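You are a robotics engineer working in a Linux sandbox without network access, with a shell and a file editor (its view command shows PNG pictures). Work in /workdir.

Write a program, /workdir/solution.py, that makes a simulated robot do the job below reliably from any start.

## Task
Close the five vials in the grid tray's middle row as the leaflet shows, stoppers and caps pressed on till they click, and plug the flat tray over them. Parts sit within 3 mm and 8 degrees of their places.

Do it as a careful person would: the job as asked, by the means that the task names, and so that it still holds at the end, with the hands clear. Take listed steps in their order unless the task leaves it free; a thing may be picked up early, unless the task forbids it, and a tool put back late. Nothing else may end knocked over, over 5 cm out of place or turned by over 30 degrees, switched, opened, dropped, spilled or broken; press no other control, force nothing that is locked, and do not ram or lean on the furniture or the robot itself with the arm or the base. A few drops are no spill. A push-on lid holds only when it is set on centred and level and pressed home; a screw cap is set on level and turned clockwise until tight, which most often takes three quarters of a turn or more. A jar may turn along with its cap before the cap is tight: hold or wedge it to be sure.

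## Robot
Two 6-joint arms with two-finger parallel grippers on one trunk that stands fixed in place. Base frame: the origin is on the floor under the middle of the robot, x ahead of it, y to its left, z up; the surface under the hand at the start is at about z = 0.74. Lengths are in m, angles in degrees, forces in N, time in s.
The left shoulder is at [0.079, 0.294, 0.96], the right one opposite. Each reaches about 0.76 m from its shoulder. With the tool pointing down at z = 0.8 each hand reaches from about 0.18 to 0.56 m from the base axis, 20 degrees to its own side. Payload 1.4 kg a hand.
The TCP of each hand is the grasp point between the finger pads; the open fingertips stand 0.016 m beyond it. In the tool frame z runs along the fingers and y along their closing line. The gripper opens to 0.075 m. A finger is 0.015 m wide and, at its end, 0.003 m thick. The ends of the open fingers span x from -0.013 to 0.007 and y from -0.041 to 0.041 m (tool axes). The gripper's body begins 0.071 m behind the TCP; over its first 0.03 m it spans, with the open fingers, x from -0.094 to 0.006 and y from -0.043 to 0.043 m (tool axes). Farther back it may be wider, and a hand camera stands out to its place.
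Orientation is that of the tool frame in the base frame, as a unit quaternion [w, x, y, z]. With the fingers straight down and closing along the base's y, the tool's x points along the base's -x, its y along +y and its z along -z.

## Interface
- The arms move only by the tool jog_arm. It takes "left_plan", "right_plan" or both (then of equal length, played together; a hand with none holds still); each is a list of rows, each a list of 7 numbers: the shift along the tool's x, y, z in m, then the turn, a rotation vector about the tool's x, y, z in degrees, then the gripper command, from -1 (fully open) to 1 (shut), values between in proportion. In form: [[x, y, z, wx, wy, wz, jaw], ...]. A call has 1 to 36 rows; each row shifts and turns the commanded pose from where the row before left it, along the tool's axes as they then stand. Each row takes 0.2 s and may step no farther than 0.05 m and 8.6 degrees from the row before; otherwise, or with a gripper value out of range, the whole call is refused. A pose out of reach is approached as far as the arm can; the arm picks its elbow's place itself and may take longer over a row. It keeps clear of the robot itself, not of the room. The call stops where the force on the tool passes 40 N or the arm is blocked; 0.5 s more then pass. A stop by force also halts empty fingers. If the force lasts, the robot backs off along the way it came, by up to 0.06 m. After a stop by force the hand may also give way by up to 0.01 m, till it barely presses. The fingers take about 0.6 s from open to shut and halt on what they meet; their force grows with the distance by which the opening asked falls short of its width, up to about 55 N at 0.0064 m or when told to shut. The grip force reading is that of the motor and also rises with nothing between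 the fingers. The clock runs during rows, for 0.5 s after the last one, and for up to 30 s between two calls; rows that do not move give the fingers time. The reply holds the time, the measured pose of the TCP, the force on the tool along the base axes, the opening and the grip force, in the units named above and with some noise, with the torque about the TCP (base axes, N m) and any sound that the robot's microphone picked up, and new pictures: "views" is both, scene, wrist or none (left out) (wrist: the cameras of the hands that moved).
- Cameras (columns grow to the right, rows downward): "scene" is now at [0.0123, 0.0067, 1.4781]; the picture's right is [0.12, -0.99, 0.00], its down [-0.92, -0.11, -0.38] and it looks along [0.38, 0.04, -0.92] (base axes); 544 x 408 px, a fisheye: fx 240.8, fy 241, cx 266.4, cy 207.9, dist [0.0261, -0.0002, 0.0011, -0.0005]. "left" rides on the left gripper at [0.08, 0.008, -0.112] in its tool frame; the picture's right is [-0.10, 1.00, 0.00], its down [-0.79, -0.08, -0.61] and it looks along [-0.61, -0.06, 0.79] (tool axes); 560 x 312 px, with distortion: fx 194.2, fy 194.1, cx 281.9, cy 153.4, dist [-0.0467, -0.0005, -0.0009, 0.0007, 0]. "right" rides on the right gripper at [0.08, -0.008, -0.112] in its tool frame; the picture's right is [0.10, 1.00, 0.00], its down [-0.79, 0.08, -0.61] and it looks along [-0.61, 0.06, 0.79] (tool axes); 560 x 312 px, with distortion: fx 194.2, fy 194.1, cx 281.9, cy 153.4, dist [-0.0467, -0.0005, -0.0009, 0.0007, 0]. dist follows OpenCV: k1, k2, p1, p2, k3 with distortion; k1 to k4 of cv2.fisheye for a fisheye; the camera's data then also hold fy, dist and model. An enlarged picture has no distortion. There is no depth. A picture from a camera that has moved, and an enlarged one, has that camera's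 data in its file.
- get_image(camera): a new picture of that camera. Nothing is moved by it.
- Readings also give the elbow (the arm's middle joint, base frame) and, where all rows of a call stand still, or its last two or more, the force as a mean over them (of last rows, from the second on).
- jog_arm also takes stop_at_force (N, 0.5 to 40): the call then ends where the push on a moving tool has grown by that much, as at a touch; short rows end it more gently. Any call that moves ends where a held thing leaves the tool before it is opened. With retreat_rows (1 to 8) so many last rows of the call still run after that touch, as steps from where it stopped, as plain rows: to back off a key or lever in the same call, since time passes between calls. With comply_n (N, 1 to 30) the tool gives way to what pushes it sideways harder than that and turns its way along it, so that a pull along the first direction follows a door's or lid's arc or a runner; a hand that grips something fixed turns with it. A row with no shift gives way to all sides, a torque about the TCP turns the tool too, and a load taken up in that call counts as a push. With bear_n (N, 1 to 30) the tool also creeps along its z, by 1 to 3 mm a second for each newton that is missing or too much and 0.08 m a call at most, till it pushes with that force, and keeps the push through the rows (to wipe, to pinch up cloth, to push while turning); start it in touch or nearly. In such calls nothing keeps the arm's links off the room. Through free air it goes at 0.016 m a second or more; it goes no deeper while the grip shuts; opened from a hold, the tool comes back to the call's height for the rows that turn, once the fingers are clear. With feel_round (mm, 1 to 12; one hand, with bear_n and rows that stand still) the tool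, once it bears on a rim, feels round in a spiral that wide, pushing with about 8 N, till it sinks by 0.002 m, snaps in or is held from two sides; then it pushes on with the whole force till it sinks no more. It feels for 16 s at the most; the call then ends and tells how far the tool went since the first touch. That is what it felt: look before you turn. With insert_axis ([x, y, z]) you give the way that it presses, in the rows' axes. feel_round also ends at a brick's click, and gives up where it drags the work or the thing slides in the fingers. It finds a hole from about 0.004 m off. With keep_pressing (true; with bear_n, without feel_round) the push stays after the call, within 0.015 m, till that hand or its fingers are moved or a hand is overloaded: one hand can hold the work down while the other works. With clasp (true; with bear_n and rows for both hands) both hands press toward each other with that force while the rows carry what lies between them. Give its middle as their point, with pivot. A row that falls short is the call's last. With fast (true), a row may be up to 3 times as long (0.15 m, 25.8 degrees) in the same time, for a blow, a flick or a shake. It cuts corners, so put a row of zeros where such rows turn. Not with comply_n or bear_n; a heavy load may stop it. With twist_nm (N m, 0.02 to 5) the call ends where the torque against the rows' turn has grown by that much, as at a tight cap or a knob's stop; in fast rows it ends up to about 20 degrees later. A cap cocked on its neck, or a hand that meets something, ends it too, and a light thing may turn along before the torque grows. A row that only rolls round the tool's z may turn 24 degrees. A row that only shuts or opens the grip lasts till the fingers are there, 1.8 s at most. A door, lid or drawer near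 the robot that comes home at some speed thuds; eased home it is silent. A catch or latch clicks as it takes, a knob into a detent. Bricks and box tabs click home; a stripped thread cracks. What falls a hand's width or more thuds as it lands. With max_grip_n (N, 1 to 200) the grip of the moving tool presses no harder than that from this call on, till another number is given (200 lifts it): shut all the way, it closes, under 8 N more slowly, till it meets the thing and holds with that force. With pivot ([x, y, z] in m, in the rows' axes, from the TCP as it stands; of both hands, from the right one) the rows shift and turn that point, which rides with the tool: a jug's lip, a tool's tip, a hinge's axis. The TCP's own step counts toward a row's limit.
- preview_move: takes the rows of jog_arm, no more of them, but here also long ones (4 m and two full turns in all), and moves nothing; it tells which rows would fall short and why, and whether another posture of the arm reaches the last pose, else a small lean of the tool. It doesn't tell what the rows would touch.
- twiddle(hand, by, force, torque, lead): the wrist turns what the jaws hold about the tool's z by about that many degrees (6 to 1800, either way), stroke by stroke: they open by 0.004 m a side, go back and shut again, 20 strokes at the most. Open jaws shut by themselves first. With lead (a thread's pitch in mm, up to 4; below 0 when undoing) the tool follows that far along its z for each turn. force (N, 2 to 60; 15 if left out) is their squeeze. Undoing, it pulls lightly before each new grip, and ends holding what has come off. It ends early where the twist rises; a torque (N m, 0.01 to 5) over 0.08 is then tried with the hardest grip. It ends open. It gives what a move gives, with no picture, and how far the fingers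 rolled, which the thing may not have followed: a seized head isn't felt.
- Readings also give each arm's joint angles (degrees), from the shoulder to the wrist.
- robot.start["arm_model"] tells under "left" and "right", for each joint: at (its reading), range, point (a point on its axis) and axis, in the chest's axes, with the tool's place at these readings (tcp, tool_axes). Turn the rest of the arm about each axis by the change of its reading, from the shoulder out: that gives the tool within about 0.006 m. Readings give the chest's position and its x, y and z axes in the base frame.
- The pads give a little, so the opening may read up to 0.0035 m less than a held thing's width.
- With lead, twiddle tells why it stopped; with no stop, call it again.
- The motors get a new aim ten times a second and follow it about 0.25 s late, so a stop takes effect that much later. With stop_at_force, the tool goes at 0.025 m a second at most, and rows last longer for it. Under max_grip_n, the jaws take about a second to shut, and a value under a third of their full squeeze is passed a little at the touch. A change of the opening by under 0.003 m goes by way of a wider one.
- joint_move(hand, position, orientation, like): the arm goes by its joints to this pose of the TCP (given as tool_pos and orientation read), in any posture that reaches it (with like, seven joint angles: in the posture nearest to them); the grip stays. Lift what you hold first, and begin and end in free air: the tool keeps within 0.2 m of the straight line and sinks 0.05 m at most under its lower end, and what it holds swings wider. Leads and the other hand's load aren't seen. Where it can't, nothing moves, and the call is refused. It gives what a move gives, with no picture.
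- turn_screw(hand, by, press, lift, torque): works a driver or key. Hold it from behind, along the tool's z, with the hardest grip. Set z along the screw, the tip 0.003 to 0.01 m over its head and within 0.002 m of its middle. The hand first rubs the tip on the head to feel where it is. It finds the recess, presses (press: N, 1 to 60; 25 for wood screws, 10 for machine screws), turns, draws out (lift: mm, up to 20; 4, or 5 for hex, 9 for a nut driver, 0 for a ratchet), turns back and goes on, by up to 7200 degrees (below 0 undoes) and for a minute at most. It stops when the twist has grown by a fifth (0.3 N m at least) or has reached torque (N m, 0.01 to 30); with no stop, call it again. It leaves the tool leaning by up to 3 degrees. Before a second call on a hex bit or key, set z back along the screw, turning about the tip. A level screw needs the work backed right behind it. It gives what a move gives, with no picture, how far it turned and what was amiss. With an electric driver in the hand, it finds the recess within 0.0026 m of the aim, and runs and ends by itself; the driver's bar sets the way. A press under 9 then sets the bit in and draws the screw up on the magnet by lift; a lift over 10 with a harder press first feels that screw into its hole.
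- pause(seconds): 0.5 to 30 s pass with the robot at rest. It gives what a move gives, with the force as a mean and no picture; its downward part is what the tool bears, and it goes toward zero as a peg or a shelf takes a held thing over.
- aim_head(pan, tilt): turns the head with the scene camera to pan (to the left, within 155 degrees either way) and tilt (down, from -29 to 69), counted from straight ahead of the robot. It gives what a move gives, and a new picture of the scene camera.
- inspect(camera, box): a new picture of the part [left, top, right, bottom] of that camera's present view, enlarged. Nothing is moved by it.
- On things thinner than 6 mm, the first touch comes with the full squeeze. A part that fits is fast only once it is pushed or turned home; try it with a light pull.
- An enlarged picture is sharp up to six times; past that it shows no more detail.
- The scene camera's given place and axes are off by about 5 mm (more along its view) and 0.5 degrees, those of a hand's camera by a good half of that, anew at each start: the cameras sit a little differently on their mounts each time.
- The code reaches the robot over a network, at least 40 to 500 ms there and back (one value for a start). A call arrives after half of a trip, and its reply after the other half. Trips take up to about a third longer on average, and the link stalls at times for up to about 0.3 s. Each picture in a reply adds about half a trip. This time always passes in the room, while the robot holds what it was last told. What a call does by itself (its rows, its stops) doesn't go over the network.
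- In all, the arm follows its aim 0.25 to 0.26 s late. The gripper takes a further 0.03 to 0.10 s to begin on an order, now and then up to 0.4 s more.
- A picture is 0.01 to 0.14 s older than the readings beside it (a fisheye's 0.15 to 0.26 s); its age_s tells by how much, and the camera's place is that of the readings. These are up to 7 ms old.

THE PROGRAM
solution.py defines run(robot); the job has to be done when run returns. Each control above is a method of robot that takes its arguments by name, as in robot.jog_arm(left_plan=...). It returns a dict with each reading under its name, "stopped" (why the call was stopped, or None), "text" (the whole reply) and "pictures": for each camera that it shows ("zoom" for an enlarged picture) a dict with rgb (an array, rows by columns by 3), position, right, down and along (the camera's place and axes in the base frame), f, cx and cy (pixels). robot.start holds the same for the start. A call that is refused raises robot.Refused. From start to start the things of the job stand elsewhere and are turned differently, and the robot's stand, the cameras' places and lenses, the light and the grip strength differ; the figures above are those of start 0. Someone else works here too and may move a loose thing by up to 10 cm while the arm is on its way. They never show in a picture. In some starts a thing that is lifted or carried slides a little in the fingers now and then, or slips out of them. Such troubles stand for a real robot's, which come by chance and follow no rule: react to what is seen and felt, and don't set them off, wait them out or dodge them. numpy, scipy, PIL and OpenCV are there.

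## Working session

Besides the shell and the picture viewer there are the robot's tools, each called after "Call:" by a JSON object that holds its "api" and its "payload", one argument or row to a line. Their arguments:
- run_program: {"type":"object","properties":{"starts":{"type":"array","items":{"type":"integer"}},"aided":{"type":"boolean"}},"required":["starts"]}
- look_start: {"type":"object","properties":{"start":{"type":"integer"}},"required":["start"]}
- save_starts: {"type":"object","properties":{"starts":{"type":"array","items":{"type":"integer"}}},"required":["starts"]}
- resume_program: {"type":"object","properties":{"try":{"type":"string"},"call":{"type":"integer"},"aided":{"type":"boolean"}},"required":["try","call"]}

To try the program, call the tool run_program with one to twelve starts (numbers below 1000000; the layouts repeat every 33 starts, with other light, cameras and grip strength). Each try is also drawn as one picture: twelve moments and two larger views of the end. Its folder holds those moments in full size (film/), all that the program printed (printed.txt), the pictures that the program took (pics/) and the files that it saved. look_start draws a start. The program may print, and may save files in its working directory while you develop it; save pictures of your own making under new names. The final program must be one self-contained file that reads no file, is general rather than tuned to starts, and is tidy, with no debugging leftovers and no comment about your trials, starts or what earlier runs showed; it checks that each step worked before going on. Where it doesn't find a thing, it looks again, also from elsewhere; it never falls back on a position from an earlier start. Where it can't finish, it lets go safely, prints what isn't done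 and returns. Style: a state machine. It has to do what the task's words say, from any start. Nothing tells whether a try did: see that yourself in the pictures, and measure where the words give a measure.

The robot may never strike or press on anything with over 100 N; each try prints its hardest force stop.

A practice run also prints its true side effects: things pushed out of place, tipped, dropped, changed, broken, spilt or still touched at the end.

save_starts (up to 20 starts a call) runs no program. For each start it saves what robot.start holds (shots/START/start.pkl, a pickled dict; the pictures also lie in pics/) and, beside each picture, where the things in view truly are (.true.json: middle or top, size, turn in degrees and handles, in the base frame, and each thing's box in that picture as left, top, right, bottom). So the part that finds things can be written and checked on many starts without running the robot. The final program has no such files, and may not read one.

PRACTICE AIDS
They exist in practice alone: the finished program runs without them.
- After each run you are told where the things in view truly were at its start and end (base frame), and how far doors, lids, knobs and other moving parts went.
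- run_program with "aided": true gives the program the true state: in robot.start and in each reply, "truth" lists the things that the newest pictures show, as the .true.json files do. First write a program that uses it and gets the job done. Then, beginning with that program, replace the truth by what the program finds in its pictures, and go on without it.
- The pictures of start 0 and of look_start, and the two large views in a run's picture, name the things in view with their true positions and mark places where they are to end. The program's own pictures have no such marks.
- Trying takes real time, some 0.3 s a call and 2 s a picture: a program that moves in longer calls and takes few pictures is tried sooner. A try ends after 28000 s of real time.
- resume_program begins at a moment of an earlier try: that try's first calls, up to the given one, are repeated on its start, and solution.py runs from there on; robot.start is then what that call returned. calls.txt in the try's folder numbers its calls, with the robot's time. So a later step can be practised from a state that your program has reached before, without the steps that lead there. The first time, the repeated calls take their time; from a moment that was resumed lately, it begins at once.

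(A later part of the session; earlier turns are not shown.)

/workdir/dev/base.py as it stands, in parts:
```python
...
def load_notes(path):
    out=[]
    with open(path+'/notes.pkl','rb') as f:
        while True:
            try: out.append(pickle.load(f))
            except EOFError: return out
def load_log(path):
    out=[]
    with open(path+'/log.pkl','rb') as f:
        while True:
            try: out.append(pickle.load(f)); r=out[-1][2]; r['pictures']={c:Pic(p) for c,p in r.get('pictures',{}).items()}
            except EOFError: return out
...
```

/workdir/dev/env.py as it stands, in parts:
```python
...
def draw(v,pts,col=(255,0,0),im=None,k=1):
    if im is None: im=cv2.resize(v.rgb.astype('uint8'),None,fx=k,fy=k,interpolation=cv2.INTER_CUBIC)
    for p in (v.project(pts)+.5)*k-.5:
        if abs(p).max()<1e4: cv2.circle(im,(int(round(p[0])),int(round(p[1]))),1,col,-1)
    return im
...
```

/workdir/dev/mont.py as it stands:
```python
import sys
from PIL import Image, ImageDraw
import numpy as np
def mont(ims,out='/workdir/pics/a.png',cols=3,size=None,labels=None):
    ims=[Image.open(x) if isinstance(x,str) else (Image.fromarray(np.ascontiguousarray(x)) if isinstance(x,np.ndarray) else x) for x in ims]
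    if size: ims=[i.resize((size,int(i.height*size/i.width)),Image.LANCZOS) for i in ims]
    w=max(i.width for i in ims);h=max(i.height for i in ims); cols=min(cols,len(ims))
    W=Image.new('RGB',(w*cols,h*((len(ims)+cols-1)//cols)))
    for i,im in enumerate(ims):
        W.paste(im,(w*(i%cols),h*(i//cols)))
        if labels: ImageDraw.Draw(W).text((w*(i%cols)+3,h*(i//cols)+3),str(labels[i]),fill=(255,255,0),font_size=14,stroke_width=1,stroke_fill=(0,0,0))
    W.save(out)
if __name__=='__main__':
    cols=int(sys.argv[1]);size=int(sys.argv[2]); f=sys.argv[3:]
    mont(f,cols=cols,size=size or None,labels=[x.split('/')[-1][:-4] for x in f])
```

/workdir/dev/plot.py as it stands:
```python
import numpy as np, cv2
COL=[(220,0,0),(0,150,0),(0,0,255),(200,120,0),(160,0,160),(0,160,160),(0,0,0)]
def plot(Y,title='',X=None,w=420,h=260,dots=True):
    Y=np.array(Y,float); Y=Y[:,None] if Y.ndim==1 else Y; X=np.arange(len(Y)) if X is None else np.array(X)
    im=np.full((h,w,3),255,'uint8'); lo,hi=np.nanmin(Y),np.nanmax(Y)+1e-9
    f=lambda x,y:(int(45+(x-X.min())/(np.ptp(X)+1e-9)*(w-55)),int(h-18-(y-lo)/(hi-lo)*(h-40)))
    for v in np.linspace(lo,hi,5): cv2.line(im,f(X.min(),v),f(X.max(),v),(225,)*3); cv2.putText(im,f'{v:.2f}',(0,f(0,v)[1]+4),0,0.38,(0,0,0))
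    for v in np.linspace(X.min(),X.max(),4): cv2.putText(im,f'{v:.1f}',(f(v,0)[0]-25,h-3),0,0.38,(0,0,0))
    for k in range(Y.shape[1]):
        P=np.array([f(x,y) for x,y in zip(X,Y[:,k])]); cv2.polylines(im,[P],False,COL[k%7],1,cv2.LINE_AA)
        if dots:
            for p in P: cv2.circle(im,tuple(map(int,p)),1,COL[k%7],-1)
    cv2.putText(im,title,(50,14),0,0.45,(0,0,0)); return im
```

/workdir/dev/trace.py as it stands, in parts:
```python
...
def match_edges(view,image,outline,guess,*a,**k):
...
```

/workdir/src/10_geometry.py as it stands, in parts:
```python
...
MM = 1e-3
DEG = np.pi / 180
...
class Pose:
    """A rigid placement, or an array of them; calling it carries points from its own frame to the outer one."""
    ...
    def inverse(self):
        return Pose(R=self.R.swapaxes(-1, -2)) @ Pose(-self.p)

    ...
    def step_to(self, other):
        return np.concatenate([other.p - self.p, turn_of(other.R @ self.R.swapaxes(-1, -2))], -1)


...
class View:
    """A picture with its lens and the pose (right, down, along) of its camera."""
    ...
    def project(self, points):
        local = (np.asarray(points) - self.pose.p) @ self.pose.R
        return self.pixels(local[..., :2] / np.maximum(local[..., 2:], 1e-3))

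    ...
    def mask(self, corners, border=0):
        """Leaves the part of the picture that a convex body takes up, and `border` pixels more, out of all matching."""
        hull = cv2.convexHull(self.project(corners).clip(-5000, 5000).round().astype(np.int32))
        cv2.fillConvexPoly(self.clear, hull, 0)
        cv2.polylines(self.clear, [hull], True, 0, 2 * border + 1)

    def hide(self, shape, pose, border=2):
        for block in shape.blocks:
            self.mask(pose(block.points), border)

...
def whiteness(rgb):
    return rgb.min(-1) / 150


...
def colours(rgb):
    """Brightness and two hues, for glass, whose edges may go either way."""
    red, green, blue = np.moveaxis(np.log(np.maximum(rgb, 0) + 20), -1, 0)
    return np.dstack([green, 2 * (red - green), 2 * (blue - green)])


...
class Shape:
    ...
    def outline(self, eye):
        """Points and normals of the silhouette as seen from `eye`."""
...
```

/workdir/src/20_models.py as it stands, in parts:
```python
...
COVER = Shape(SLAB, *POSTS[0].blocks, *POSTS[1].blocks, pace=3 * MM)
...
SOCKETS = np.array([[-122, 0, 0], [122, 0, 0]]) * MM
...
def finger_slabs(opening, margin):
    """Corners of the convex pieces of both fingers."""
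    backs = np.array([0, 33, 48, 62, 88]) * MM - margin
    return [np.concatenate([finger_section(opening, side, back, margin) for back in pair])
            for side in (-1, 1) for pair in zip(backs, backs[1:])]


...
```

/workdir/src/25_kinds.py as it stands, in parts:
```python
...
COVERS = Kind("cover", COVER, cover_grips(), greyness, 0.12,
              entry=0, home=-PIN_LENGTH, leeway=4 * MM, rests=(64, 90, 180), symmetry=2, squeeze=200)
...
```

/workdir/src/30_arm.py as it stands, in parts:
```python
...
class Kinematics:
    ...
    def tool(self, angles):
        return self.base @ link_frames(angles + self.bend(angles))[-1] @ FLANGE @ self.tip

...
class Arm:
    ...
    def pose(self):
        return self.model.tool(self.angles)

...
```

Call:
{"api": "run_program", "payload": {
  "starts": [0,1,6,11,13,19],
  "aided": true
}}

```text
start 0: the program ran to its end; ended at 189 s after 104 calls; force stops 0; side effects: none; picture: runs/020_start0/film.png
truly, at the start (base frame, m): long white grid tray middle [0.512, -0.025, 0.754], turned -92.0 degrees; powder vial middle [0.706, 0.33, 0.764], turned 165.0 degrees; powder vial middle [0.412, 0.044, 0.764], turned -95.0 degrees; powder vial middle [0.386, 0.253, 0.764], turned -173.0 degrees; powder vial middle [0.324, 0.004, 0.764], turned -20.0 degrees; powder vial middle [0.268, 0.114, 0.764], turned -79.0 degrees; flat white cover tray middle [0.611, -0.365, 0.774], turned 180.0 degrees; long grey stopper middle [0.409, -0.005, 0.746], turned -143.0 degrees; blue vial cap middle [0.427, -0.218, 0.747], turned 166.0 degrees; long grey stopper middle [0.692, 0.267, 0.746], turned 32.0 degrees; blue vial cap middle [0.444, 0.161, 0.747], turned -4.0 degrees; long grey stopper middle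 [0.428, 0.284, 0.746], turned 117.0 degrees; blue vial cap middle [0.376, -0.26, 0.747], turned 17.0 degrees; long grey stopper middle [0.553, 0.189, 0.746], turned -125.0 degrees; blue vial cap middle [0.381, -0.072, 0.747], turned -97.0 degrees; long grey stopper middle [0.332, 0.126, 0.746], turned -82.0 degrees
truly, at the end (base frame, m): long white grid tray middle [0.512, -0.025, 0.754], turned -92.0 degrees; powder vial middle [0.706, 0.33, 0.764], turned 165.0 degrees; powder vial middle [0.412, 0.044, 0.764], turned -95.0 degrees; powder vial middle [0.386, 0.253, 0.764], turned -173.0 degrees; powder vial middle [0.324, 0.004, 0.764], turned -20.0 degrees; powder vial middle [0.268, 0.114, 0.764], turned -79.0 degrees; flat white cover tray middle [0.346, -0.286, 0.757], turned -102.0 degrees; long grey stopper middle [0.409, -0.005, 0.746], turned -143.0 degrees; blue vial cap middle [0.427, -0.218, 0.747], turned 166.0 degrees; long grey stopper middle [0.692, 0.267, 0.746], turned 32.0 degrees; blue vial cap middle [0.444, 0.161, 0.747], turned -4.0 degrees; long grey stopper middle [0.428, 0.284, 0.746], turned 117.0 degrees; blue vial cap middle [0.296, -0.222, 0.747], turned 66.0 degrees; long grey stopper middle [0.553, 0.189, 0.746], turned -125.0 degrees; blue vial cap middle [0.381, -0.072, 0.747], turned -97.0 degrees; long grey stopper middle [0.332, 0.126, 0.746], turned -82.0 degrees
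                                                                                                                                                                                                                                                                                                                                                                                                                                                                                                                                                                                                                                                                                                                                                                                                                                                                                                                                                                                                                                                                                                                                                                                                                                                                                                                                                                                                                                                                                                                                                                                                                                                                                                                                                                                                                                                                                                                                                                                                                                                                                                                                                                                                                                                                                                                                                                                           
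END; [3 3 3 3 3]; False; {'pick': 1, 'set_down': 2}; #33 choose: no way is found to move the cover; #56 set_down: there is no free way for the right arm; #69 choose: no way is found to move the cover

start 1: the program ran to its end; ended at 172 s after 142 calls; force stops 0; side effects: close cover is still touched; picture: runs/020_start1/film.png
truly, at the start (base frame, m): long white grid tray middle [0.569, -0.024, 0.754], turned -90.0 degrees; powder vial middle [0.621, 0.235, 0.764], turned -11.0 degrees; powder vial middle [0.395, 0.147, 0.764], turned -109.0 degrees; powder vial middle [0.654, 0.302, 0.764], turned 175.0 degrees; powder vial middle [0.421, -0.058, 0.764], turned 81.0 degrees; powder vial middle [0.438, 0.307, 0.764], turned 167.0 degrees; flat white cover tray middle [0.637, -0.34, 0.767], turned -166.0 degrees; long grey stopper middle [0.458, 0.005, 0.746], turned 61.0 degrees; blue vial cap middle [0.45, -0.128, 0.747], turned 97.0 degrees; long grey stopper middle [0.47, 0.182, 0.746], turned -37.0 degrees; blue vial cap middle [0.707, -0.219, 0.747], turned 100.0 degrees; long grey stopper middle [0.369, 0.013, 0.746], turned 157.0 degrees; blue vial cap middle [0.443, 0.056, 0.747], turned -70.0 degrees; long grey stopper middle [0.475, -0.065, 0.746], turned -121.0 degrees; blue vial cap middle [0.439, -0.176, 0.747], turned -164.0 degrees; long grey stopper middle [0.577, 0.166, 0.746], turned -154.0 degrees
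truly, at the end (base frame, m): long white grid tray middle [0.569, -0.024, 0.754], turned -90.0 degrees; powder vial middle [0.621, 0.235, 0.764], turned -11.0 degrees; powder vial middle [0.395, 0.147, 0.764], turned -109.0 degrees; powder vial middle [0.654, 0.302, 0.764], turned 175.0 degrees; powder vial middle [0.421, -0.058, 0.764], turned 81.0 degrees; powder vial middle [0.438, 0.307, 0.764], turned 167.0 degrees; flat white cover tray middle [0.57, -0.025, 0.801], turned -90.0 degrees; long grey stopper middle [0.458, 0.005, 0.746], turned 61.0 degrees; blue vial cap middle [0.45, -0.128, 0.747], turned 97.0 degrees; long grey stopper middle [0.47, 0.182, 0.746], turned -37.0 degrees; blue vial cap middle [0.707, -0.219, 0.747], turned 100.0 degrees; long grey stopper middle [0.369, 0.013, 0.746], turned 157.0 degrees; blue vial cap middle [0.443, 0.056, 0.747], turned -70.0 degrees; long grey stopper middle [0.475, -0.065, 0.746], turned -121.0 degrees; blue vial cap middle [0.439, -0.176, 0.747], turned -164.0 degrees; long grey stopper middle [0.577, 0.166, 0.746], turned -154.0 degrees
                                                                                                                                                                                                                                                                                                                                                                                                                                                                                                                                                                                                                                                                                                                                                                                                                                                                                                                                                                                                                                                                                                                                                                                                                                                                                                                                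                                                                                                                                                                                                                                                                                                                                                                                                                                                                                                                                                                                                                                                                                                                                                                                                                                                                                                                                                                                                                                                                                                                                                                                                  
END; [3 3 3 3 3]; False; {'pick': 2, 'set_down': 1, 'insert': 2}

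start 6: the program ran to its end; ended at 185 s after 119 calls; force stops 0; side effects: none; picture: runs/020_start6/film.png
truly, at the start (base frame, m): long white grid tray middle [0.591, 0.09, 0.754], turned -87.0 degrees; powder vial middle [0.612, 0.31, 0.764], turned 156.0 degrees; powder vial middle [0.551, 0.329, 0.764], turned 94.0 degrees; powder vial middle [0.369, 0.322, 0.764], turned 137.0 degrees; powder vial middle [0.556, 0.274, 0.764], turned 27.0 degrees; powder vial middle [0.466, 0.169, 0.764], turned -49.0 degrees; flat white cover tray middle [0.58, -0.142, 0.779], turned -172.0 degrees; long grey stopper middle [0.504, 0.419, 0.746], turned 134.0 degrees; blue vial cap middle [0.455, 0.101, 0.747], turned 129.0 degrees; long grey stopper middle [0.406, 0.223, 0.746], turned 143.0 degrees; blue vial cap middle [0.324, 0.153, 0.747], turned -120.0 degrees; long grey stopper middle [0.429, 0.298, 0.746], turned 117.0 degrees; blue vial cap middle [0.471, 0.002, 0.747], turned 81.0 degrees; long grey stopper middle [0.403, 0.149, 0.746], turned 156.0 degrees; blue vial cap middle [0.358, -0.115, 0.747], turned 43.0 degrees; long grey stopper middle [0.396, -0.049, 0.746], turned 50.0 degrees
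truly, at the end (base frame, m): long white grid tray middle [0.591, 0.09, 0.754], turned -87.0 degrees; powder vial middle [0.612, 0.31, 0.764], turned 156.0 degrees; powder vial middle [0.551, 0.329, 0.764], turned 94.0 degrees; powder vial middle [0.369, 0.322, 0.764], turned 137.0 degrees; powder vial middle [0.556, 0.274, 0.764], turned 27.0 degrees; powder vial middle [0.466, 0.169, 0.764], turned -49.0 degrees; flat white cover tray middle [0.591, 0.09, 0.791], turned 93.0 degrees; blue vial cap middle [0.455, 0.101, 0.747], turned 129.0 degrees; blue vial cap middle [0.324, 0.153, 0.747], turned -120.0 degrees; blue vial cap middle [0.471, 0.002, 0.747], turned 81.0 degrees; long grey stopper middle [0.403, 0.149, 0.746], turned 156.0 degrees; blue vial cap middle [0.358, -0.115, 0.747], turned 43.0 degrees; long grey stopper middle [0.396, -0.049, 0.746], turned 50.0 degrees; blue vial cap middle [0.533, -0.282, 0.747], turned -149.0 degrees; leaflet middle [0.789, 0.143, 0.873], turned -88.0 degrees; agar dish middle [0.425, -0.445, 0.746], turned 90.0 degrees
                                                                                                                                                                                                                                                                                                                                                                                                                                                                                                                                                                                                                                                                                                                                                                                                                                                                                                                                                                                                                                                                                                                                                                                                                                                                                                                                                               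                                                                                                                                                                                                                                                                                                                                                                                                                                                                                                                                                                                                                                                                                                                                                                                                                                                                                                                                                                                                                                                                                                                                                                                  
END; [3 3 3 3 3]; False; {'pick': 1, 'insert': 2}

start 11: the program ran to its end; ended at 156 s after 98 calls; force stops 0; side effects: close cover is still touched; picture: runs/020_start11/film.png
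truly, at the start (base frame, m): long white grid tray middle [0.52, -0.02, 0.754], turned -90.0 degrees; powder vial middle [0.544, 0.177, 0.764], turned 66.0 degrees; powder vial middle [0.558, 0.29, 0.764], turned 105.0 degrees; powder vial middle [0.383, 0.203, 0.764], turned 45.0 degrees; powder vial middle [0.376, 0.085, 0.764], turned -151.0 degrees; powder vial middle [0.336, 0.3, 0.764], turned 18.0 degrees; flat white cover tray middle [0.47, -0.296, 0.779], turned -3.0 degrees; long grey stopper middle [0.533, 0.234, 0.746], turned -132.0 degrees; blue vial cap middle [0.329, -0.105, 0.747], turned -170.0 degrees; long grey stopper middle [0.428, 0.201, 0.746], turned -1.0 degrees; blue vial cap middle [0.406, -0.02, 0.747], turned 21.0 degrees; long grey stopper middle [0.336, 0.255, 0.746], turned 15.0 degrees; blue vial cap middle [0.378, -0.118, 0.747], turned 167.0 degrees; long grey stopper middle [0.303, 0.042, 0.746], turned -6.0 degrees; blue vial cap middle [0.338, -0.23, 0.747], turned -12.0 degrees; long grey stopper middle [0.368, -0.17, 0.746], turned -169.0 degrees
truly, at the end (base frame, m): long white grid tray middle [0.52, -0.02, 0.754], turned -90.0 degrees; powder vial middle [0.544, 0.177, 0.764], turned 66.0 degrees; powder vial middle [0.558, 0.29, 0.764], turned 105.0 degrees; powder vial middle [0.383, 0.203, 0.764], turned 45.0 degrees; powder vial middle [0.376, 0.085, 0.764], turned -151.0 degrees; powder vial middle [0.336, 0.3, 0.764], turned 18.0 degrees; flat white cover tray middle [0.518, -0.022, 0.802], turned 89.0 degrees; blue vial cap middle [0.329, -0.105, 0.747], turned -170.0 degrees; long grey stopper middle [0.428, 0.201, 0.746], turned -1.0 degrees; blue vial cap middle [0.406, -0.02, 0.747], turned 21.0 degrees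; long grey stopper middle [0.336, 0.255, 0.746], turned 15.0 degrees; blue vial cap middle [0.378, -0.118, 0.747], turned 167.0 degrees; long grey stopper middle [0.303, 0.042, 0.746], turned -6.0 degrees; blue vial cap middle [0.338, -0.23, 0.747], turned -12.0 degrees; long grey stopper middle [0.368, -0.17, 0.746], turned -169.0 degrees; blue vial cap middle [0.451, -0.207, 0.747], turned 71.0 degrees
                                                                                                                                                                                                                                                                                                                                                                                                                                                                                                                                                                                                                                                                                                                                                                                                                                                                                                                                                                                                                                                                                                                                                                                                                                                                                                                                                                                                                                                                                                                                                                                                                                                                                                                                                                                                                                                                                                                                                                                                                                                                       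                                                                                                                                                                                                                                                                                                                                                                                                                                                                          
END; [3 3 3 3 3]; False; {'pick': 1, 'insert': 2}

start 13: the program ran to its end; ended at 127 s after 84 calls; force stops 0; side effects: none; picture: runs/020_start13/film.png
truly, at the start (base frame, m): long white grid tray middle [0.547, 0.131, 0.754], turned -90.0 degrees; powder vial middle [0.454, 0.418, 0.764], turned -80.0 degrees; powder vial middle [0.354, 0.39, 0.764], turned -160.0 degrees; powder vial middle [0.56, 0.409, 0.764], turned -169.0 degrees; powder vial middle [0.607, 0.307, 0.764], turned 149.0 degrees; powder vial middle [0.501, 0.316, 0.764], turned 66.0 degrees; flat white cover tray middle [0.632, -0.095, 0.779], turned 170.0 degrees; long grey stopper middle [0.379, 0.217, 0.746], turned -59.0 degrees; blue vial cap middle [0.404, 0.278, 0.747], turned -24.0 degrees; long grey stopper middle [0.413, 0.115, 0.746], turned 39.0 degrees; blue vial cap middle [0.345, -0.036, 0.747], turned -158.0 degrees; long grey stopper middle [0.352, 0.33, 0.746], turned -95.0 degrees; blue vial cap middle [0.374, -0.104, 0.747], turned 154.0 degrees; long grey stopper middle [0.357, 0.093, 0.746], turned 102.0 degrees; blue vial cap middle [0.336, 0.266, 0.747], turned -116.0 degrees; long grey stopper middle [0.455, 0.154, 0.746], turned -11.0 degrees
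truly, at the end (base frame, m): long white grid tray middle [0.547, 0.131, 0.754], turned -90.0 degrees; powder vial middle [0.454, 0.418, 0.764], turned -80.0 degrees; powder vial middle [0.354, 0.39, 0.764], turned -160.0 degrees; powder vial middle [0.56, 0.409, 0.764], turned -169.0 degrees; powder vial middle [0.607, 0.307, 0.764], turned 149.0 degrees; powder vial middle [0.501, 0.316, 0.764], turned 66.0 degrees; flat white cover tray middle [0.547, 0.13, 0.791], turned 90.0 degrees; long grey stopper middle [0.379, 0.217, 0.746], turned -59.0 degrees; blue vial cap middle [0.404, 0.278, 0.747], turned -24.0 degrees; long grey stopper middle [0.413, 0.115, 0.746], turned 39.0 degrees; blue vial cap middle [0.345, -0.036, 0.747], turned -158.0 degrees; blue vial cap middle [0.374, -0.104, 0.747], turned 154.0 degrees; long grey stopper middle [0.357, 0.093, 0.746], turned 102.0 degrees; blue vial cap middle [0.336, 0.266, 0.747], turned -116.0 degrees; long grey stopper middle [0.455, 0.154, 0.746], turned -11.0 degrees; blue vial cap middle [0.412, 0.004, 0.747], turned -112.0 degrees
                                                                                                                                                                                                                                                                                                                                                                                                                                                                                                                                                                                                                                                                                                                                                                                                                                                                                                                                                                                                                                                                                                                                                                                                                                                                                                                                        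                                                                                                                                                                                                                                                                                                                                                                                                                                                                                                                                                                                                                                                                                                                                                                                                                                                                                                                                                                                                                                                                                                                                                                                                         
END; [3 3 3 3 3]; False; {'pick': 1, 'insert': 1}

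start 19: the program ran to its end; ended at 235 s after 177 calls; force stops 0; side effects: close cover is still touched; picture: runs/020_start19/film.png
truly, at the start (base frame, m): long white grid tray middle [0.62, -0.07, 0.754], turned -90.0 degrees; powder vial middle [0.691, 0.165, 0.764], turned -35.0 degrees; powder vial middle [0.516, 0.018, 0.764], turned 48.0 degrees; powder vial middle [0.451, 0.186, 0.764], turned 120.0 degrees; powder vial middle [0.583, 0.261, 0.764], turned 135.0 degrees; powder vial middle [0.604, 0.184, 0.764], turned -11.0 degrees; flat white cover tray middle [0.563, -0.419, 0.774], turned 175.0 degrees; blue vial cap middle [0.443, 0.016, 0.747], turned 71.0 degrees; long grey stopper middle [0.517, -0.1, 0.746], turned 66.0 degrees; blue vial cap middle [0.406, -0.094, 0.747], turned 66.0 degrees; blue vial cap middle [0.437, 0.072, 0.747], turned -12.0 degrees; long grey stopper middle [0.39, -0.173, 0.746], turned -1.0 degrees; blue vial cap middle [0.425, -0.219, 0.747], turned -27.0 degrees; long grey stopper middle [0.499, -0.147, 0.746], turned 178.0 degrees; blue vial cap middle [0.624, -0.241, 0.747], turned 3.0 degrees
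truly, at the end (base frame, m): long white grid tray middle [0.62, -0.07, 0.754], turned -90.0 degrees; powder vial middle [0.691, 0.165, 0.764], turned -35.0 degrees; powder vial middle [0.516, 0.018, 0.764], turned 48.0 degrees; powder vial middle [0.451, 0.186, 0.764], turned 120.0 degrees; powder vial middle [0.583, 0.261, 0.764], turned 135.0 degrees; powder vial middle [0.604, 0.184, 0.764], turned -11.0 degrees; flat white cover tray middle [0.625, -0.07, 0.803], turned 90.0 degrees; blue vial cap middle [0.443, 0.016, 0.747], turned 71.0 degrees; long grey stopper middle [0.517, -0.1, 0.746], turned 66.0 degrees; blue vial cap middle [0.406, -0.094, 0.747], turned 66.0 degrees; blue vial cap middle [0.437, 0.072, 0.747], turned -12.0 degrees; long grey stopper middle [0.39, -0.173, 0.746], turned -1.0 degrees; blue vial cap middle [0.425, -0.219, 0.747], turned -27.0 degrees; long grey stopper middle [0.499, -0.147, 0.746], turned 178.0 degrees; blue vial cap middle [0.624, -0.241, 0.747], turned 3.0 degrees; leaflet middle [0.839, -0.01, 0.873], turned -90.0 degrees
                                                                                                                                                                                                                                                                                                                                                                                                                                                                                                                                                                                                                                                                                                                                                                                                                                                                                                                                                                                                                                                                                                                                                                                                                                                                                                                                                         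                                                                                                                                                                                                                                                                                                                                                                                                                                                                                                                                                                                                                                                                                                                                                                                                                                                                                                                                                                                                                                                                                                                                                                         
END; [3 3 3 3 3]; False; {'pick': 3, 'set_down': 2, 'insert': 2}
```

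```bash
cd /workdir
for s in 6 13 0; do echo == $s; grep -v "learn\|SURVEY\|CHOOSE\|CALIB\|errors\|seen \|^ *$\|snap rest" runs/020_start$s/printed.txt | tr -s ' ' | cut -c1-260; done; grep -h "plan\|!!\|snap brought" runs/020_start{1,11,19}/printed.txt | tr -s ' '| cut -c1-170
```

```text
== 6
 plan left seat 2 cost 6.1 part [ 578. -150.1 747.6] tilt 4 slant 60 [-67.3 0. 64.7] [-55. 73. -49. 24. 49. -45.] [ -3. 66. -42. 55. -60. 79.]
 plan left seat 2 cost 4.9 part [ 577.9 -150.1 747.6] tilt 4 slant 55 [-66.9 0. 65.3] [-54. 72. -50. 29. 43. -47.] [ -3. 61. -34. 50. -57. 81.]
#33 t=81 PICK cover [3 3 3 3 3]
 #55 snap held [ 579.4 -148.7 785. ] 4.1 ([0.58, -0.143, 0.78], 0, -172.0) F [-2.8 3.9 1.2] w 53.9
#57 t=120 CARRY cover [3 3 3 3 3]
 #60 snap brought [586.8 93.7 851.7] 2.4 ([0.589, 0.101, 0.847], 6, 94.0) F [-0.4 0.6 -0.5] w 53.9
 #62 tray [-0.4 -0.9 0.3] [-0.3 -0.1 -0.3] tilt 0.3 0.66 153
#62 t=131 ALIGN cover [3 3 3 3 3]
 #64 tray [-0. 0.8 -0.4] [-0. 0.1 0. ] tilt 0.3 0.61 180
 #65 snap held [589.8 85.3 810.3] 0.5 ([0.593, 0.091, 0.806], 3, 93.0) F [-8.9 -0.9 -1. ] w 53.9
 #73 tray [1.4 3. 1.1] [ 0. -0.2 0.4] tilt 0.3 0.63 189
#73 t=142 INSERT cover [3 3 3 3 3]
 lower (3.3 -0.7 15.4|-2) (3.3 -1.1 13.8|-3) (1.9 0.0 14.9|-2) (0.0 0.6 14.8|-0) (0.0 1.0 13.5|2) (0.6 0.3 12.7|3) (2.6 0.2 13.2|3) (1.5 0.6 12.6|4) (2.0 0.6 12.8|6) (1.1 1.0 12.5|6) (4.2 0.5 13.7|7) (2.5 1.2 13.6|8) P(3.5 0.7 13.4|7) P(2.1 0.9 12.4|11) turn 4
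 #88 tray [-1.6 2. -7. ] [ 0.7 0.4 -0.1] tilt 0.5 0.64 194
 #89 snap held [591.1 91.4 804.9] 4.8 ([0.593, 0.094, 0.803], 3, 93.0) F [-8. -1.9 10.8] w 54.0
#91 t=159 ALIGN cover [3 3 3 3 3]
 #93 tray [ 0.2 -3.8 4.8] [-0.3 -0.2 -0.2] tilt 0.1 0.64 191
 #94 snap held [591.1 86. 809.2] 1.8 ([0.593, 0.092, 0.805], 2, 93.0) F [4. 1.1 0.2] w 53.9
 #102 tray [-0.1 -1. -0.2] [-0.2 -0.1 -0. ] tilt 0.1 0.65 196
#102 t=170 INSERT cover [3 3 3 3 3]
 lower (-1.6 -0.4 15.7|2) (-0.7 -0.6 14.8|3) (-0.2 -1.0 10.2|1) (-1.8 0.2 4.6|-2) (0.1 -0.8 3.6|1) (1.5 -0.9 2.1|0) (0.6 -0.6 1.5|1) (0.6 -0.5 1.2|2) (1.0 -0.6 0.4|5) (0.3 -0.5 -0.2|8) turn 0.3 w 53.9
 #113 tray [ 0.1 2. -1.8] [0.1 0.2 0.2] tilt 0.1 0.47 141
 #114 snap held [589.1 87.1 790.2] 1.0 ([0.591, 0.09, 0.792], 0, 93.0) F [-10.5 -0.1 8. ] w 53.9
 #118 snap end [589.6 86.9 790.7] 0.1 ([0.591, 0.09, 0.791], 0, 93.0) F [ 1.4 0.1 -2.5] w 63.6
END; [3 3 3 3 3]; False; {'pick': 1, 'insert': 2}
== 13
 plan left seat 2 cost 1.3 part [638.1 -96.4 749.4] tilt 1 slant 55 [-36.9 0. 65.3] [-41. 68. -40. 9. 24. -19.] [ -2. 58. -29. 56. -55. 85.]
 plan left seat 2 cost 1.5 part [638. -96.3 749.5] tilt 1 slant 55 [-36.9 0. 65.3] [-40. 71. -43. 14. 24. -18.] [ -2. 61. -34. 63. -55. 86.]
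#34 t=73 PICK cover [3 3 3 3 3]
 #46 snap held [636.9 -96.1 784.3] 0.5 ([0.632, -0.095, 0.78], 0, 170.0) F [-1.7 2.3 2.9] w 53.8
#48 t=95 CARRY cover [3 3 3 3 3]
 #51 snap brought [552.5 138.7 852.7] 2.2 ([0.545, 0.141, 0.848], 4, 92.0) F [-0.7 0.3 0.2] w 53.8
 #53 tray [ 0.8 -2.5 1. ] [-0.6 0. -0.4] tilt 0.6 0.53 104
#53 t=104 ALIGN cover [3 3 3 3 3]
 #55 tray [ 0.1 -0.4 -1. ] [0.2 0.1 0.1] tilt 0.3 0.55 138
 #56 snap held [554. 128. 811.] 0.5 ([0.547, 0.129, 0.807], 1, 90.0) F [-1.5 0.2 0.1] w 53.8
 #64 tray [0.2 1.2 1.2] [-0. -0. -0.1] tilt 0.4 0.47 124
#64 t=113 INSERT cover [3 3 3 3 3]
 lower (1.3 -0.8 14.3|-4) (0.5 1.7 15.7|-2) (0.5 1.1 14.7|-0) (0.0 -0.6 12.6|-0) (0.0 -0.5 11.2|-0) (0.3 -0.9 9.8|1) (-0.2 -0.4 7.0|-2) (-0.2 -0.1 5.3|-1) (-0.2 -0.4 3.3|-0) (0.7 -0.1 2.1|1) (0.6 -0.2 1.8|5) (1.3 -0.4 1.4|5) (1.8 -0.6 1.4|7) turn 1.0 w 53.8
 #78 tray [-0.3 -0. -2.6] [-0. 0.2 0.2] tilt 0.5 0.46 135
 #79 snap held [554. 130.2 794.6] 1.8 ([0.547, 0.13, 0.791], 0, 90.0) F [0.4 1.2 7.3] w 53.8
 #83 snap end [554.3 129.7 793.4] 0.4 ([0.547, 0.13, 0.791], 0, 90.0) F [ 1.8 -1.2 -2.6] w 64.1
END; [3 3 3 3 3]; False; {'pick': 1, 'insert': 1}
== 0
 plan right seat None cost 15.1 part [ 612.7 -370.3 809.2] tilt 180 slant 120 [-122. -4. 26.4] [ 8. 55. -11. 59. -59. 106.] [-10. 52. 1. 66. -1. -2.]
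choose: no way is found to move the cover
#33 t=81 RECOVER cover [3 3 3 3 3]
 plan right seat None cost 17.3 part [ 612.7 -370.3 809.3] tilt 180 slant 120 [-122. -4. 26.4] [ 8. 57. -13. 61. -58. 104.] [-16. 56. -6. 70. -8. -17.]
#40 t=81 PICK cover [3 3 3 3 3]
 #54 snap held [ 613. -370.3 773.7] 179.6 ([0.613, -0.365, 0.774], 180, 180.0) F [-7.1 -2.5 2. ] w 13.4
#56 t=120 SET_DOWN cover [3 3 3 3 3]
set_down: there is no free way for the right arm
#56 t=120 RECOVER cover [3 3 3 3 3]
 #61 snap brought [ 264.5 -498.5 982.9] 129.8 ([0.262, -0.496, 0.984], 130, -155.0) F [ 1.9 -4.3 -0.2] w 13.2
choose: no way is found to move the cover
#69 t=134 RECOVER cover [3 3 3 3 3]
 #71 snap brought [ 266.4 -499.1 986. ] 130.3 ([0.264, -0.497, 0.987], 130, -155.0) F [ 0.1 1.5 -5.6] w 13.2
 plan right seat None cost 17.1 part [512.2 -29.1 757.7] tilt 0 slant 120 [-122. -4. 26.4] [ 15. 118. -77. -188. 14. -12.] [-17. 55. -4. 69. -5. -12.]
#79 t=146 SET_DOWN cover [3 3 3 3 3]
 #81 snap brought [ 336.4 -279.7 792. ] 92.2 ([0.342, -0.277, 0.783], 112, -100.0) F [-6.2 1.2 1.2] w 13.2
 lower (-0.6 0.5 11.1|4) (-1.4 0.8 10.9|6) (-2.7 0.8 10.5|7) (-2.6 1.1 10.0|7) (-3.2 1.6 9.8|8) P(-2.4 0.6 8.9|7) P(-1.9 0.8 8.0|9) P(-1.6 0.4 7.5|10) P(-1.0 0.0 7.0|13) turn 3.2 w 13.3
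 plan right seat None cost 17.1 part [512.2 -29.1 757.7] tilt 0 slant 120 [-122. -4. 26.4] [ 15. 118. -77. -188. 14. -12.] [-17. 55. -4. 69. -5. -12.]
#104 t=185 FINISH cover [3 3 3 3 3]
[3 3 3 3 3]
END; [3 3 3 3 3]; False; {'pick': 1, 'set_down': 2}; #33 choose: no way is found to move the cover; #56 set_down: there is no free way for the right arm; #69 choose: no way is found to move the cover
 plan right seat None cost 6.4 part [ 625.8 -309.7 767.5] tilt 90 slant 90 [ 9.5 -24.9 60.7] [-10. 54. -16. 13. 16. -19.] [ 20. 23. 36. 19. -39. 73.]
 plan right seat None cost 5.4 part [ 625.8 -309.7 767.5] tilt 90 slant 90 [ 9.5 -24.9 60.7] [-10. 60. -26. 22. 17. -18.] [ 18. 27. 32. 24. -37. 72.]
 #51 snap brought [ 415.1 -245.5 784.8] 89.7 ([0.419, -0.247, 0.785], 90, 123.0) F [ 0.2 -0.4 0.3] w 15.5
 plan right seat 2 cost 2.2 part [ 451.9 -237.3 766.8] tilt 89 slant 90 [-23. -28. 60.7] [-4. 39. 7. 49. -0. 56.] [ 46. 74. 0. -70. -44. -89.]
 #89 snap brought [564.1 -21.6 848.9] 1.5 ([0.568, -0.025, 0.847], 2, -90.0) F [-4.8 -3.9 1.7] w 15.6
 plan right seat 2 cost 0.9 part [ 467.8 -298.7 747.3] tilt 6 slant 45 [24. 0. 66.6] [ 4. 23. 38. -17. -9. 1.] [ 26. 55. -26. 36. 40. -55.]
 plan right seat 2 cost 1.0 part [ 467.7 -298.5 747.4] tilt 5 slant 45 [24. 0. 66.6] [ 4. 28. 33. -11. -9. -0.] [ 25. 61. -35. 47. 38. -57.]
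 #49 snap brought [518.6 -21.9 857.8] 1.6 ([0.516, -0.031, 0.854], 6, 88.0) F [-0.5 -0.5 -0.1] w 54.5
 plan right seat None cost 16.0 part [ 550. -421. 744.5] tilt 2 slant 45 [-6. 0. 66.6] [-15. 34. 18. -8. 6. -8.] [-3. 48. -6. 1. 3. -3.]
 plan right seat None cost 14.5 part [ 550. -421. 744.5] tilt 2 slant 45 [-6. 0. 66.6] [-15. 37. 15. -6. 7. -11.] [ -3. 51. -10. 5. 4. -6.]
 #51 snap brought [ 633.7 -328.1 795.1] 2.0 ([0.645, -0.325, 0.791], 2, -179.0) F [0.1 0.3 0.6] w 53.8
 plan right seat None cost 15.4 part [ 643.9 -331.5 747.5] tilt 3 slant 90 [-33.6 -23.1 60.7] [-23. 76. -10. -60. 64. 80.] [ -25. 47. -0. 56. 50. -109.]
 #90 snap brought [ 476.8 -352.3 784.1] 90.0 ([0.488, -0.35, 0.78], 90, -104.0) F [-0.4 0.2 -0.2] w 15.7
 plan right seat 2 cost 5.7 part [ 509.8 -355.2 769.1] tilt 89 slant 90 [-18.1 -30.4 60.7] [-14. 39. 5. 48. 31. -92.] [ 38. 73. 2. -74. -67. 87.]
 #128 snap brought [610.9 -71.6 847.5] 4.1 ([0.621, -0.072, 0.845], 5, 91.0) F [-4.7 -3.9 2. ] w 15.6
```

```bash
cd /workdir && cat > dev/snaps.py <<'E'
from env import *
def snaps(run):
    L=load_log('runs/'+run)
    for w,d in load_notes('runs/'+run):
        if w!='snap': continue
        v=View(L[d['n']][2]['pictures'][d['side']],Pose(*d['cam'])); v.tool=Pose(*d['tool'])
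        for slab in finger_slabs(d['opening'],.8*MM): v.mask(v.tool(slab))
        h=View(L[d['n']+1][2]['pictures']['zoom']); T=L[d['n']][2]['truth']+L[d['n']+1][2]['truth']
        d['truth']=next((t for t in T if 'cover' in t['name']),None); d['ttray']=next(t for t in T+L[0][2]['truth'] if 'grid' in t['name'])
        yield v,h,Pose(*d['guess']),d
if __name__=='__main__':
    ims=[];lab=[]
    for a in sys.argv[2:]:
        run,ns=a.split(':')
        for v,h,g,d in snaps('020_start'+run):
            if str(d['n']) in ns.split(','):
                if 'o' in sys.argv[1]: ims.append(draw(v,g(COVER.outline(g.inverse(v.pose.p))[0]))); lab.append(f"{run} {d['n']} {d['tag']}")
                if 'h' in sys.argv[1]: ims.append(h.rgb.astype('uint8')); lab.append(f"{run} {d['n']} {d['tag']}")
    mont(ims,cols=3,size=600,labels=lab)
E
grep -H "snap held\|snap rest" runs/020_start{0,1,11,19}/printed.txt | awk '{printf "%s %s %s; ", substr($1,15,2),$2,$4}'; python3 dev/snaps.py o 6:65 13:56 11:54 1:94,85 19:133 0:54,81,43
```

```text
0/ #42 rest; 0/ #48 rest; 0/ #54 held; 1/ #35 rest; 1/ #40 rest; 1/ #47 held; 1/ #75 rest; 1/ #79 rest; 1/ #84 held; 1/ #94 held; 1/ #112 held; 1/ #117 held; 1/ #138 held; 11 #36 rest; 11 #40 rest; 11 #45 held; 11 #54 held; 11 #73 held; 11 #78 held; 11 #94 held; 19 #37 rest; 19 #41 rest; 19 #47 held; 19 #74 rest; 19 #80 rest; 19 #86 held; 19 #114 rest; 19 #118 rest; 19 #123 held; 19 #133 held; 19 #151 held; 19 #156 held; 19 #173 held; 
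```

View /workdir/pics/a.png

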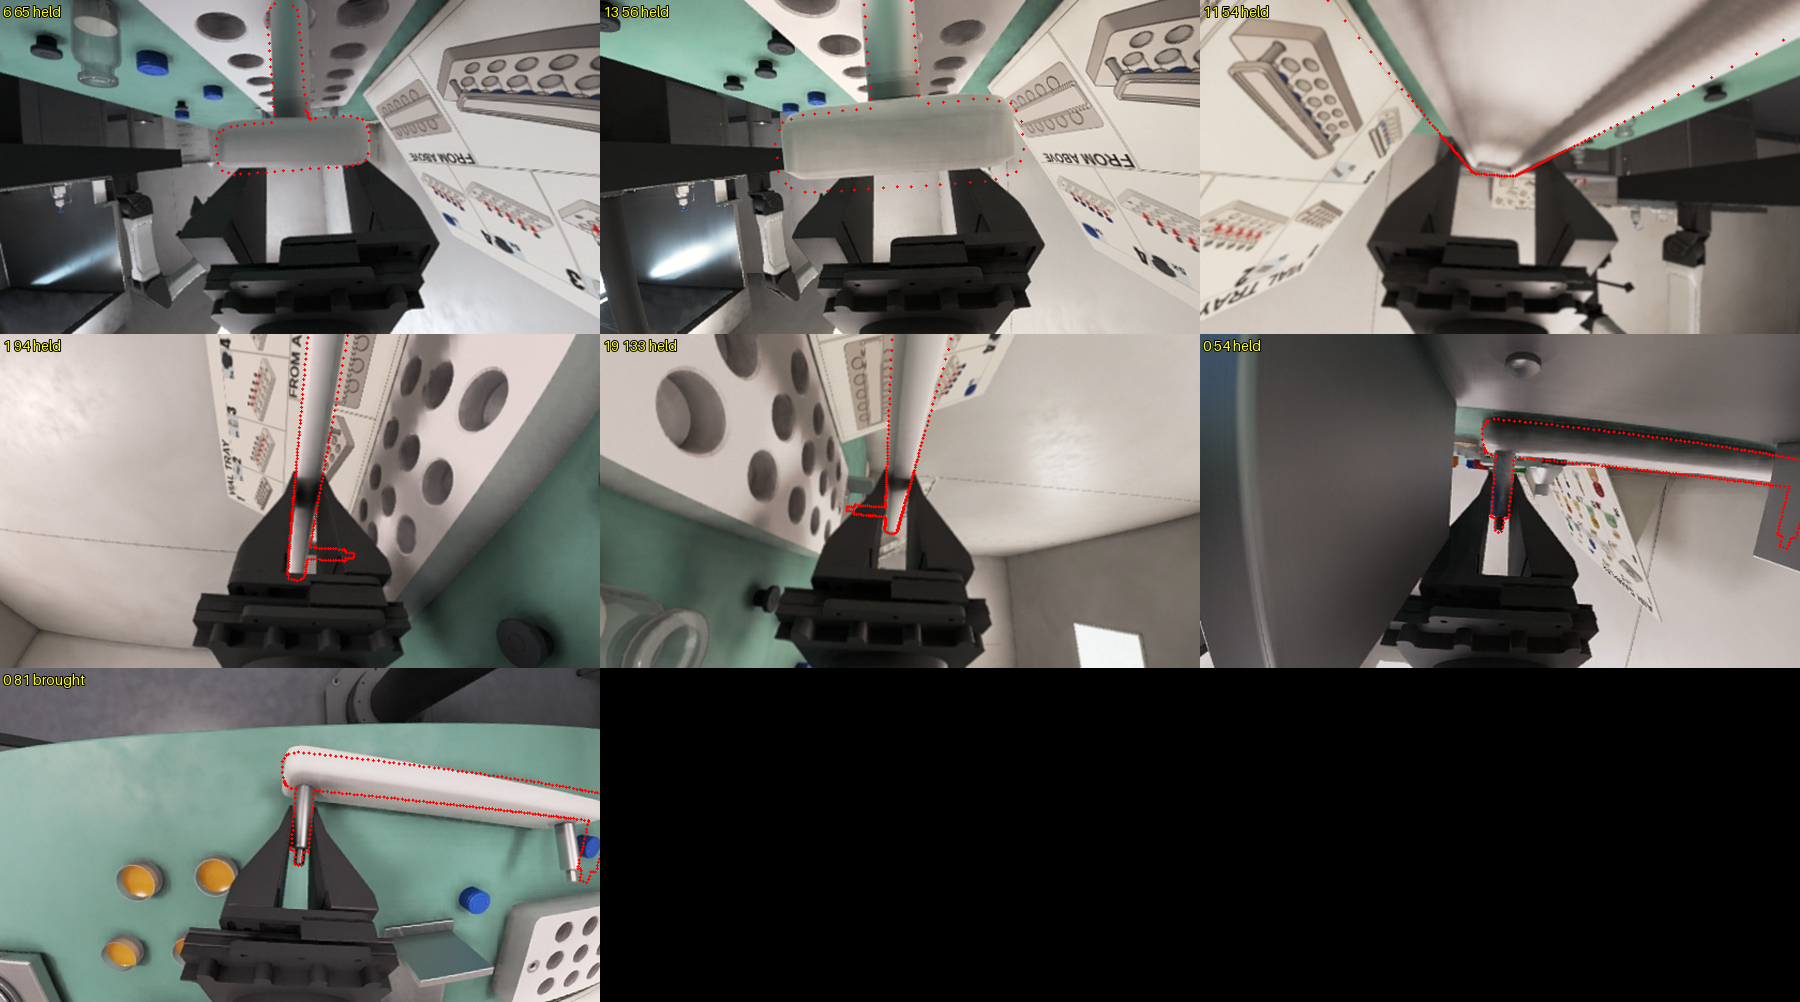

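```bash
cd /workdir && python3 dev/snaps.py h 6:65,118 13:56 11:54 1:94 19:133
```

```text
(no output)
```

View /workdir/pics/a.png

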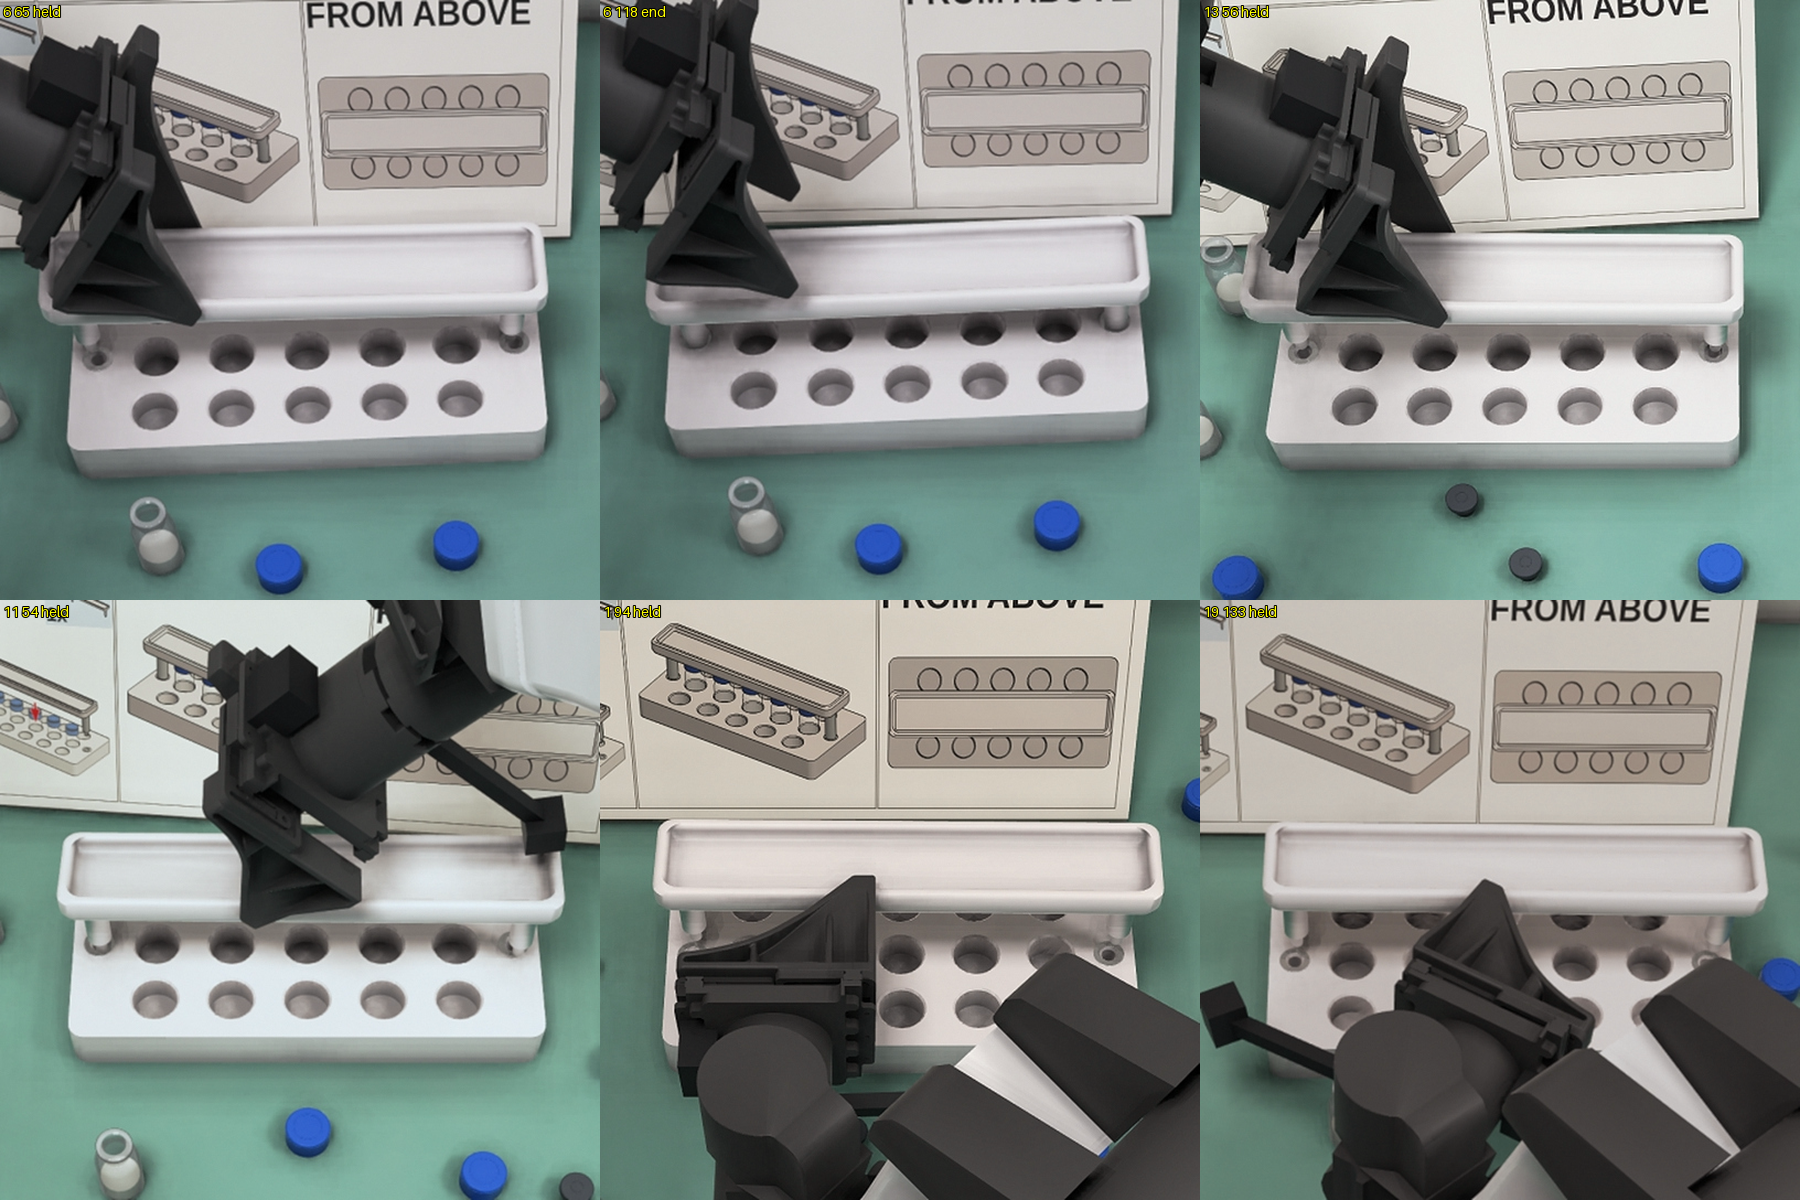

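```bash
cd /workdir && cat > dev/t21.py <<'E'
from snaps import *
def register(h,tray,hide=None):
    c=h.clear.copy()
    if hide is not None: h.hide(COVER,hide,8)
    m=match_edges(h,whiteness(h.rgb),tray_outline,tray,[.03,.03,.03,.02,.02,.05],(3*MM,1.5*MM,0,0),.08)
    h.pose=tray@m.pose.inverse@h.pose; h.clear=c; return m
if __name__=='__main__':
    ims=[]
    for run in ('020_start6','020_start13'):
        for v,h,g,d in snaps(run):
            if d['tag']!='end': continue
            T=Pose(*d['scene_tray']); m=register(h,T,g); print(T.step_to(m.pose)*np.r_[[1e3]*3,[1/DEG]*3],m.share,m.count)
            seat=T@Pose(Z*COVERS.home); pts=seat(COVER.outline(seat.inverse(h.pose.p))[0])
            im=draw(h,pts,k=5)
            for s in SOCKETS:
                x,y=(h.project(T(s+Z*35*MM))*5).astype(int); ims.append(im[y-400:y+400,max(x-260,0):x+260])
            f=match_edges(h,colours(h.rgb),COVER.outline,seat,[.03]*3+[.1]*3,(2*MM,0,0),.05); print('  ',Pose().step_to(seat.inverse@f.pose)*np.r_[[1e3]*3,[1/DEG]*3],f.share,f.count)
    cv2.imwrite('pics/a.png',np.concatenate(ims,1)[...,::-1])
E
python3 dev/t21.py
```

```text
[-4.4 -0.8  5.5  0.1  0.2  0.1] 0.9810126582278481 155
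   [ 0.1 -0.2  1.7 -1.5 -0.6  0.7] 0.8582995951417004 212
[-5.9 -1.5  7.3 -0.   0.1 -0. ] 0.8994082840236687 152
   [-0.3 -1.   1.3 -1.8 -0.   0. ] 0.8506224066390041 205
```

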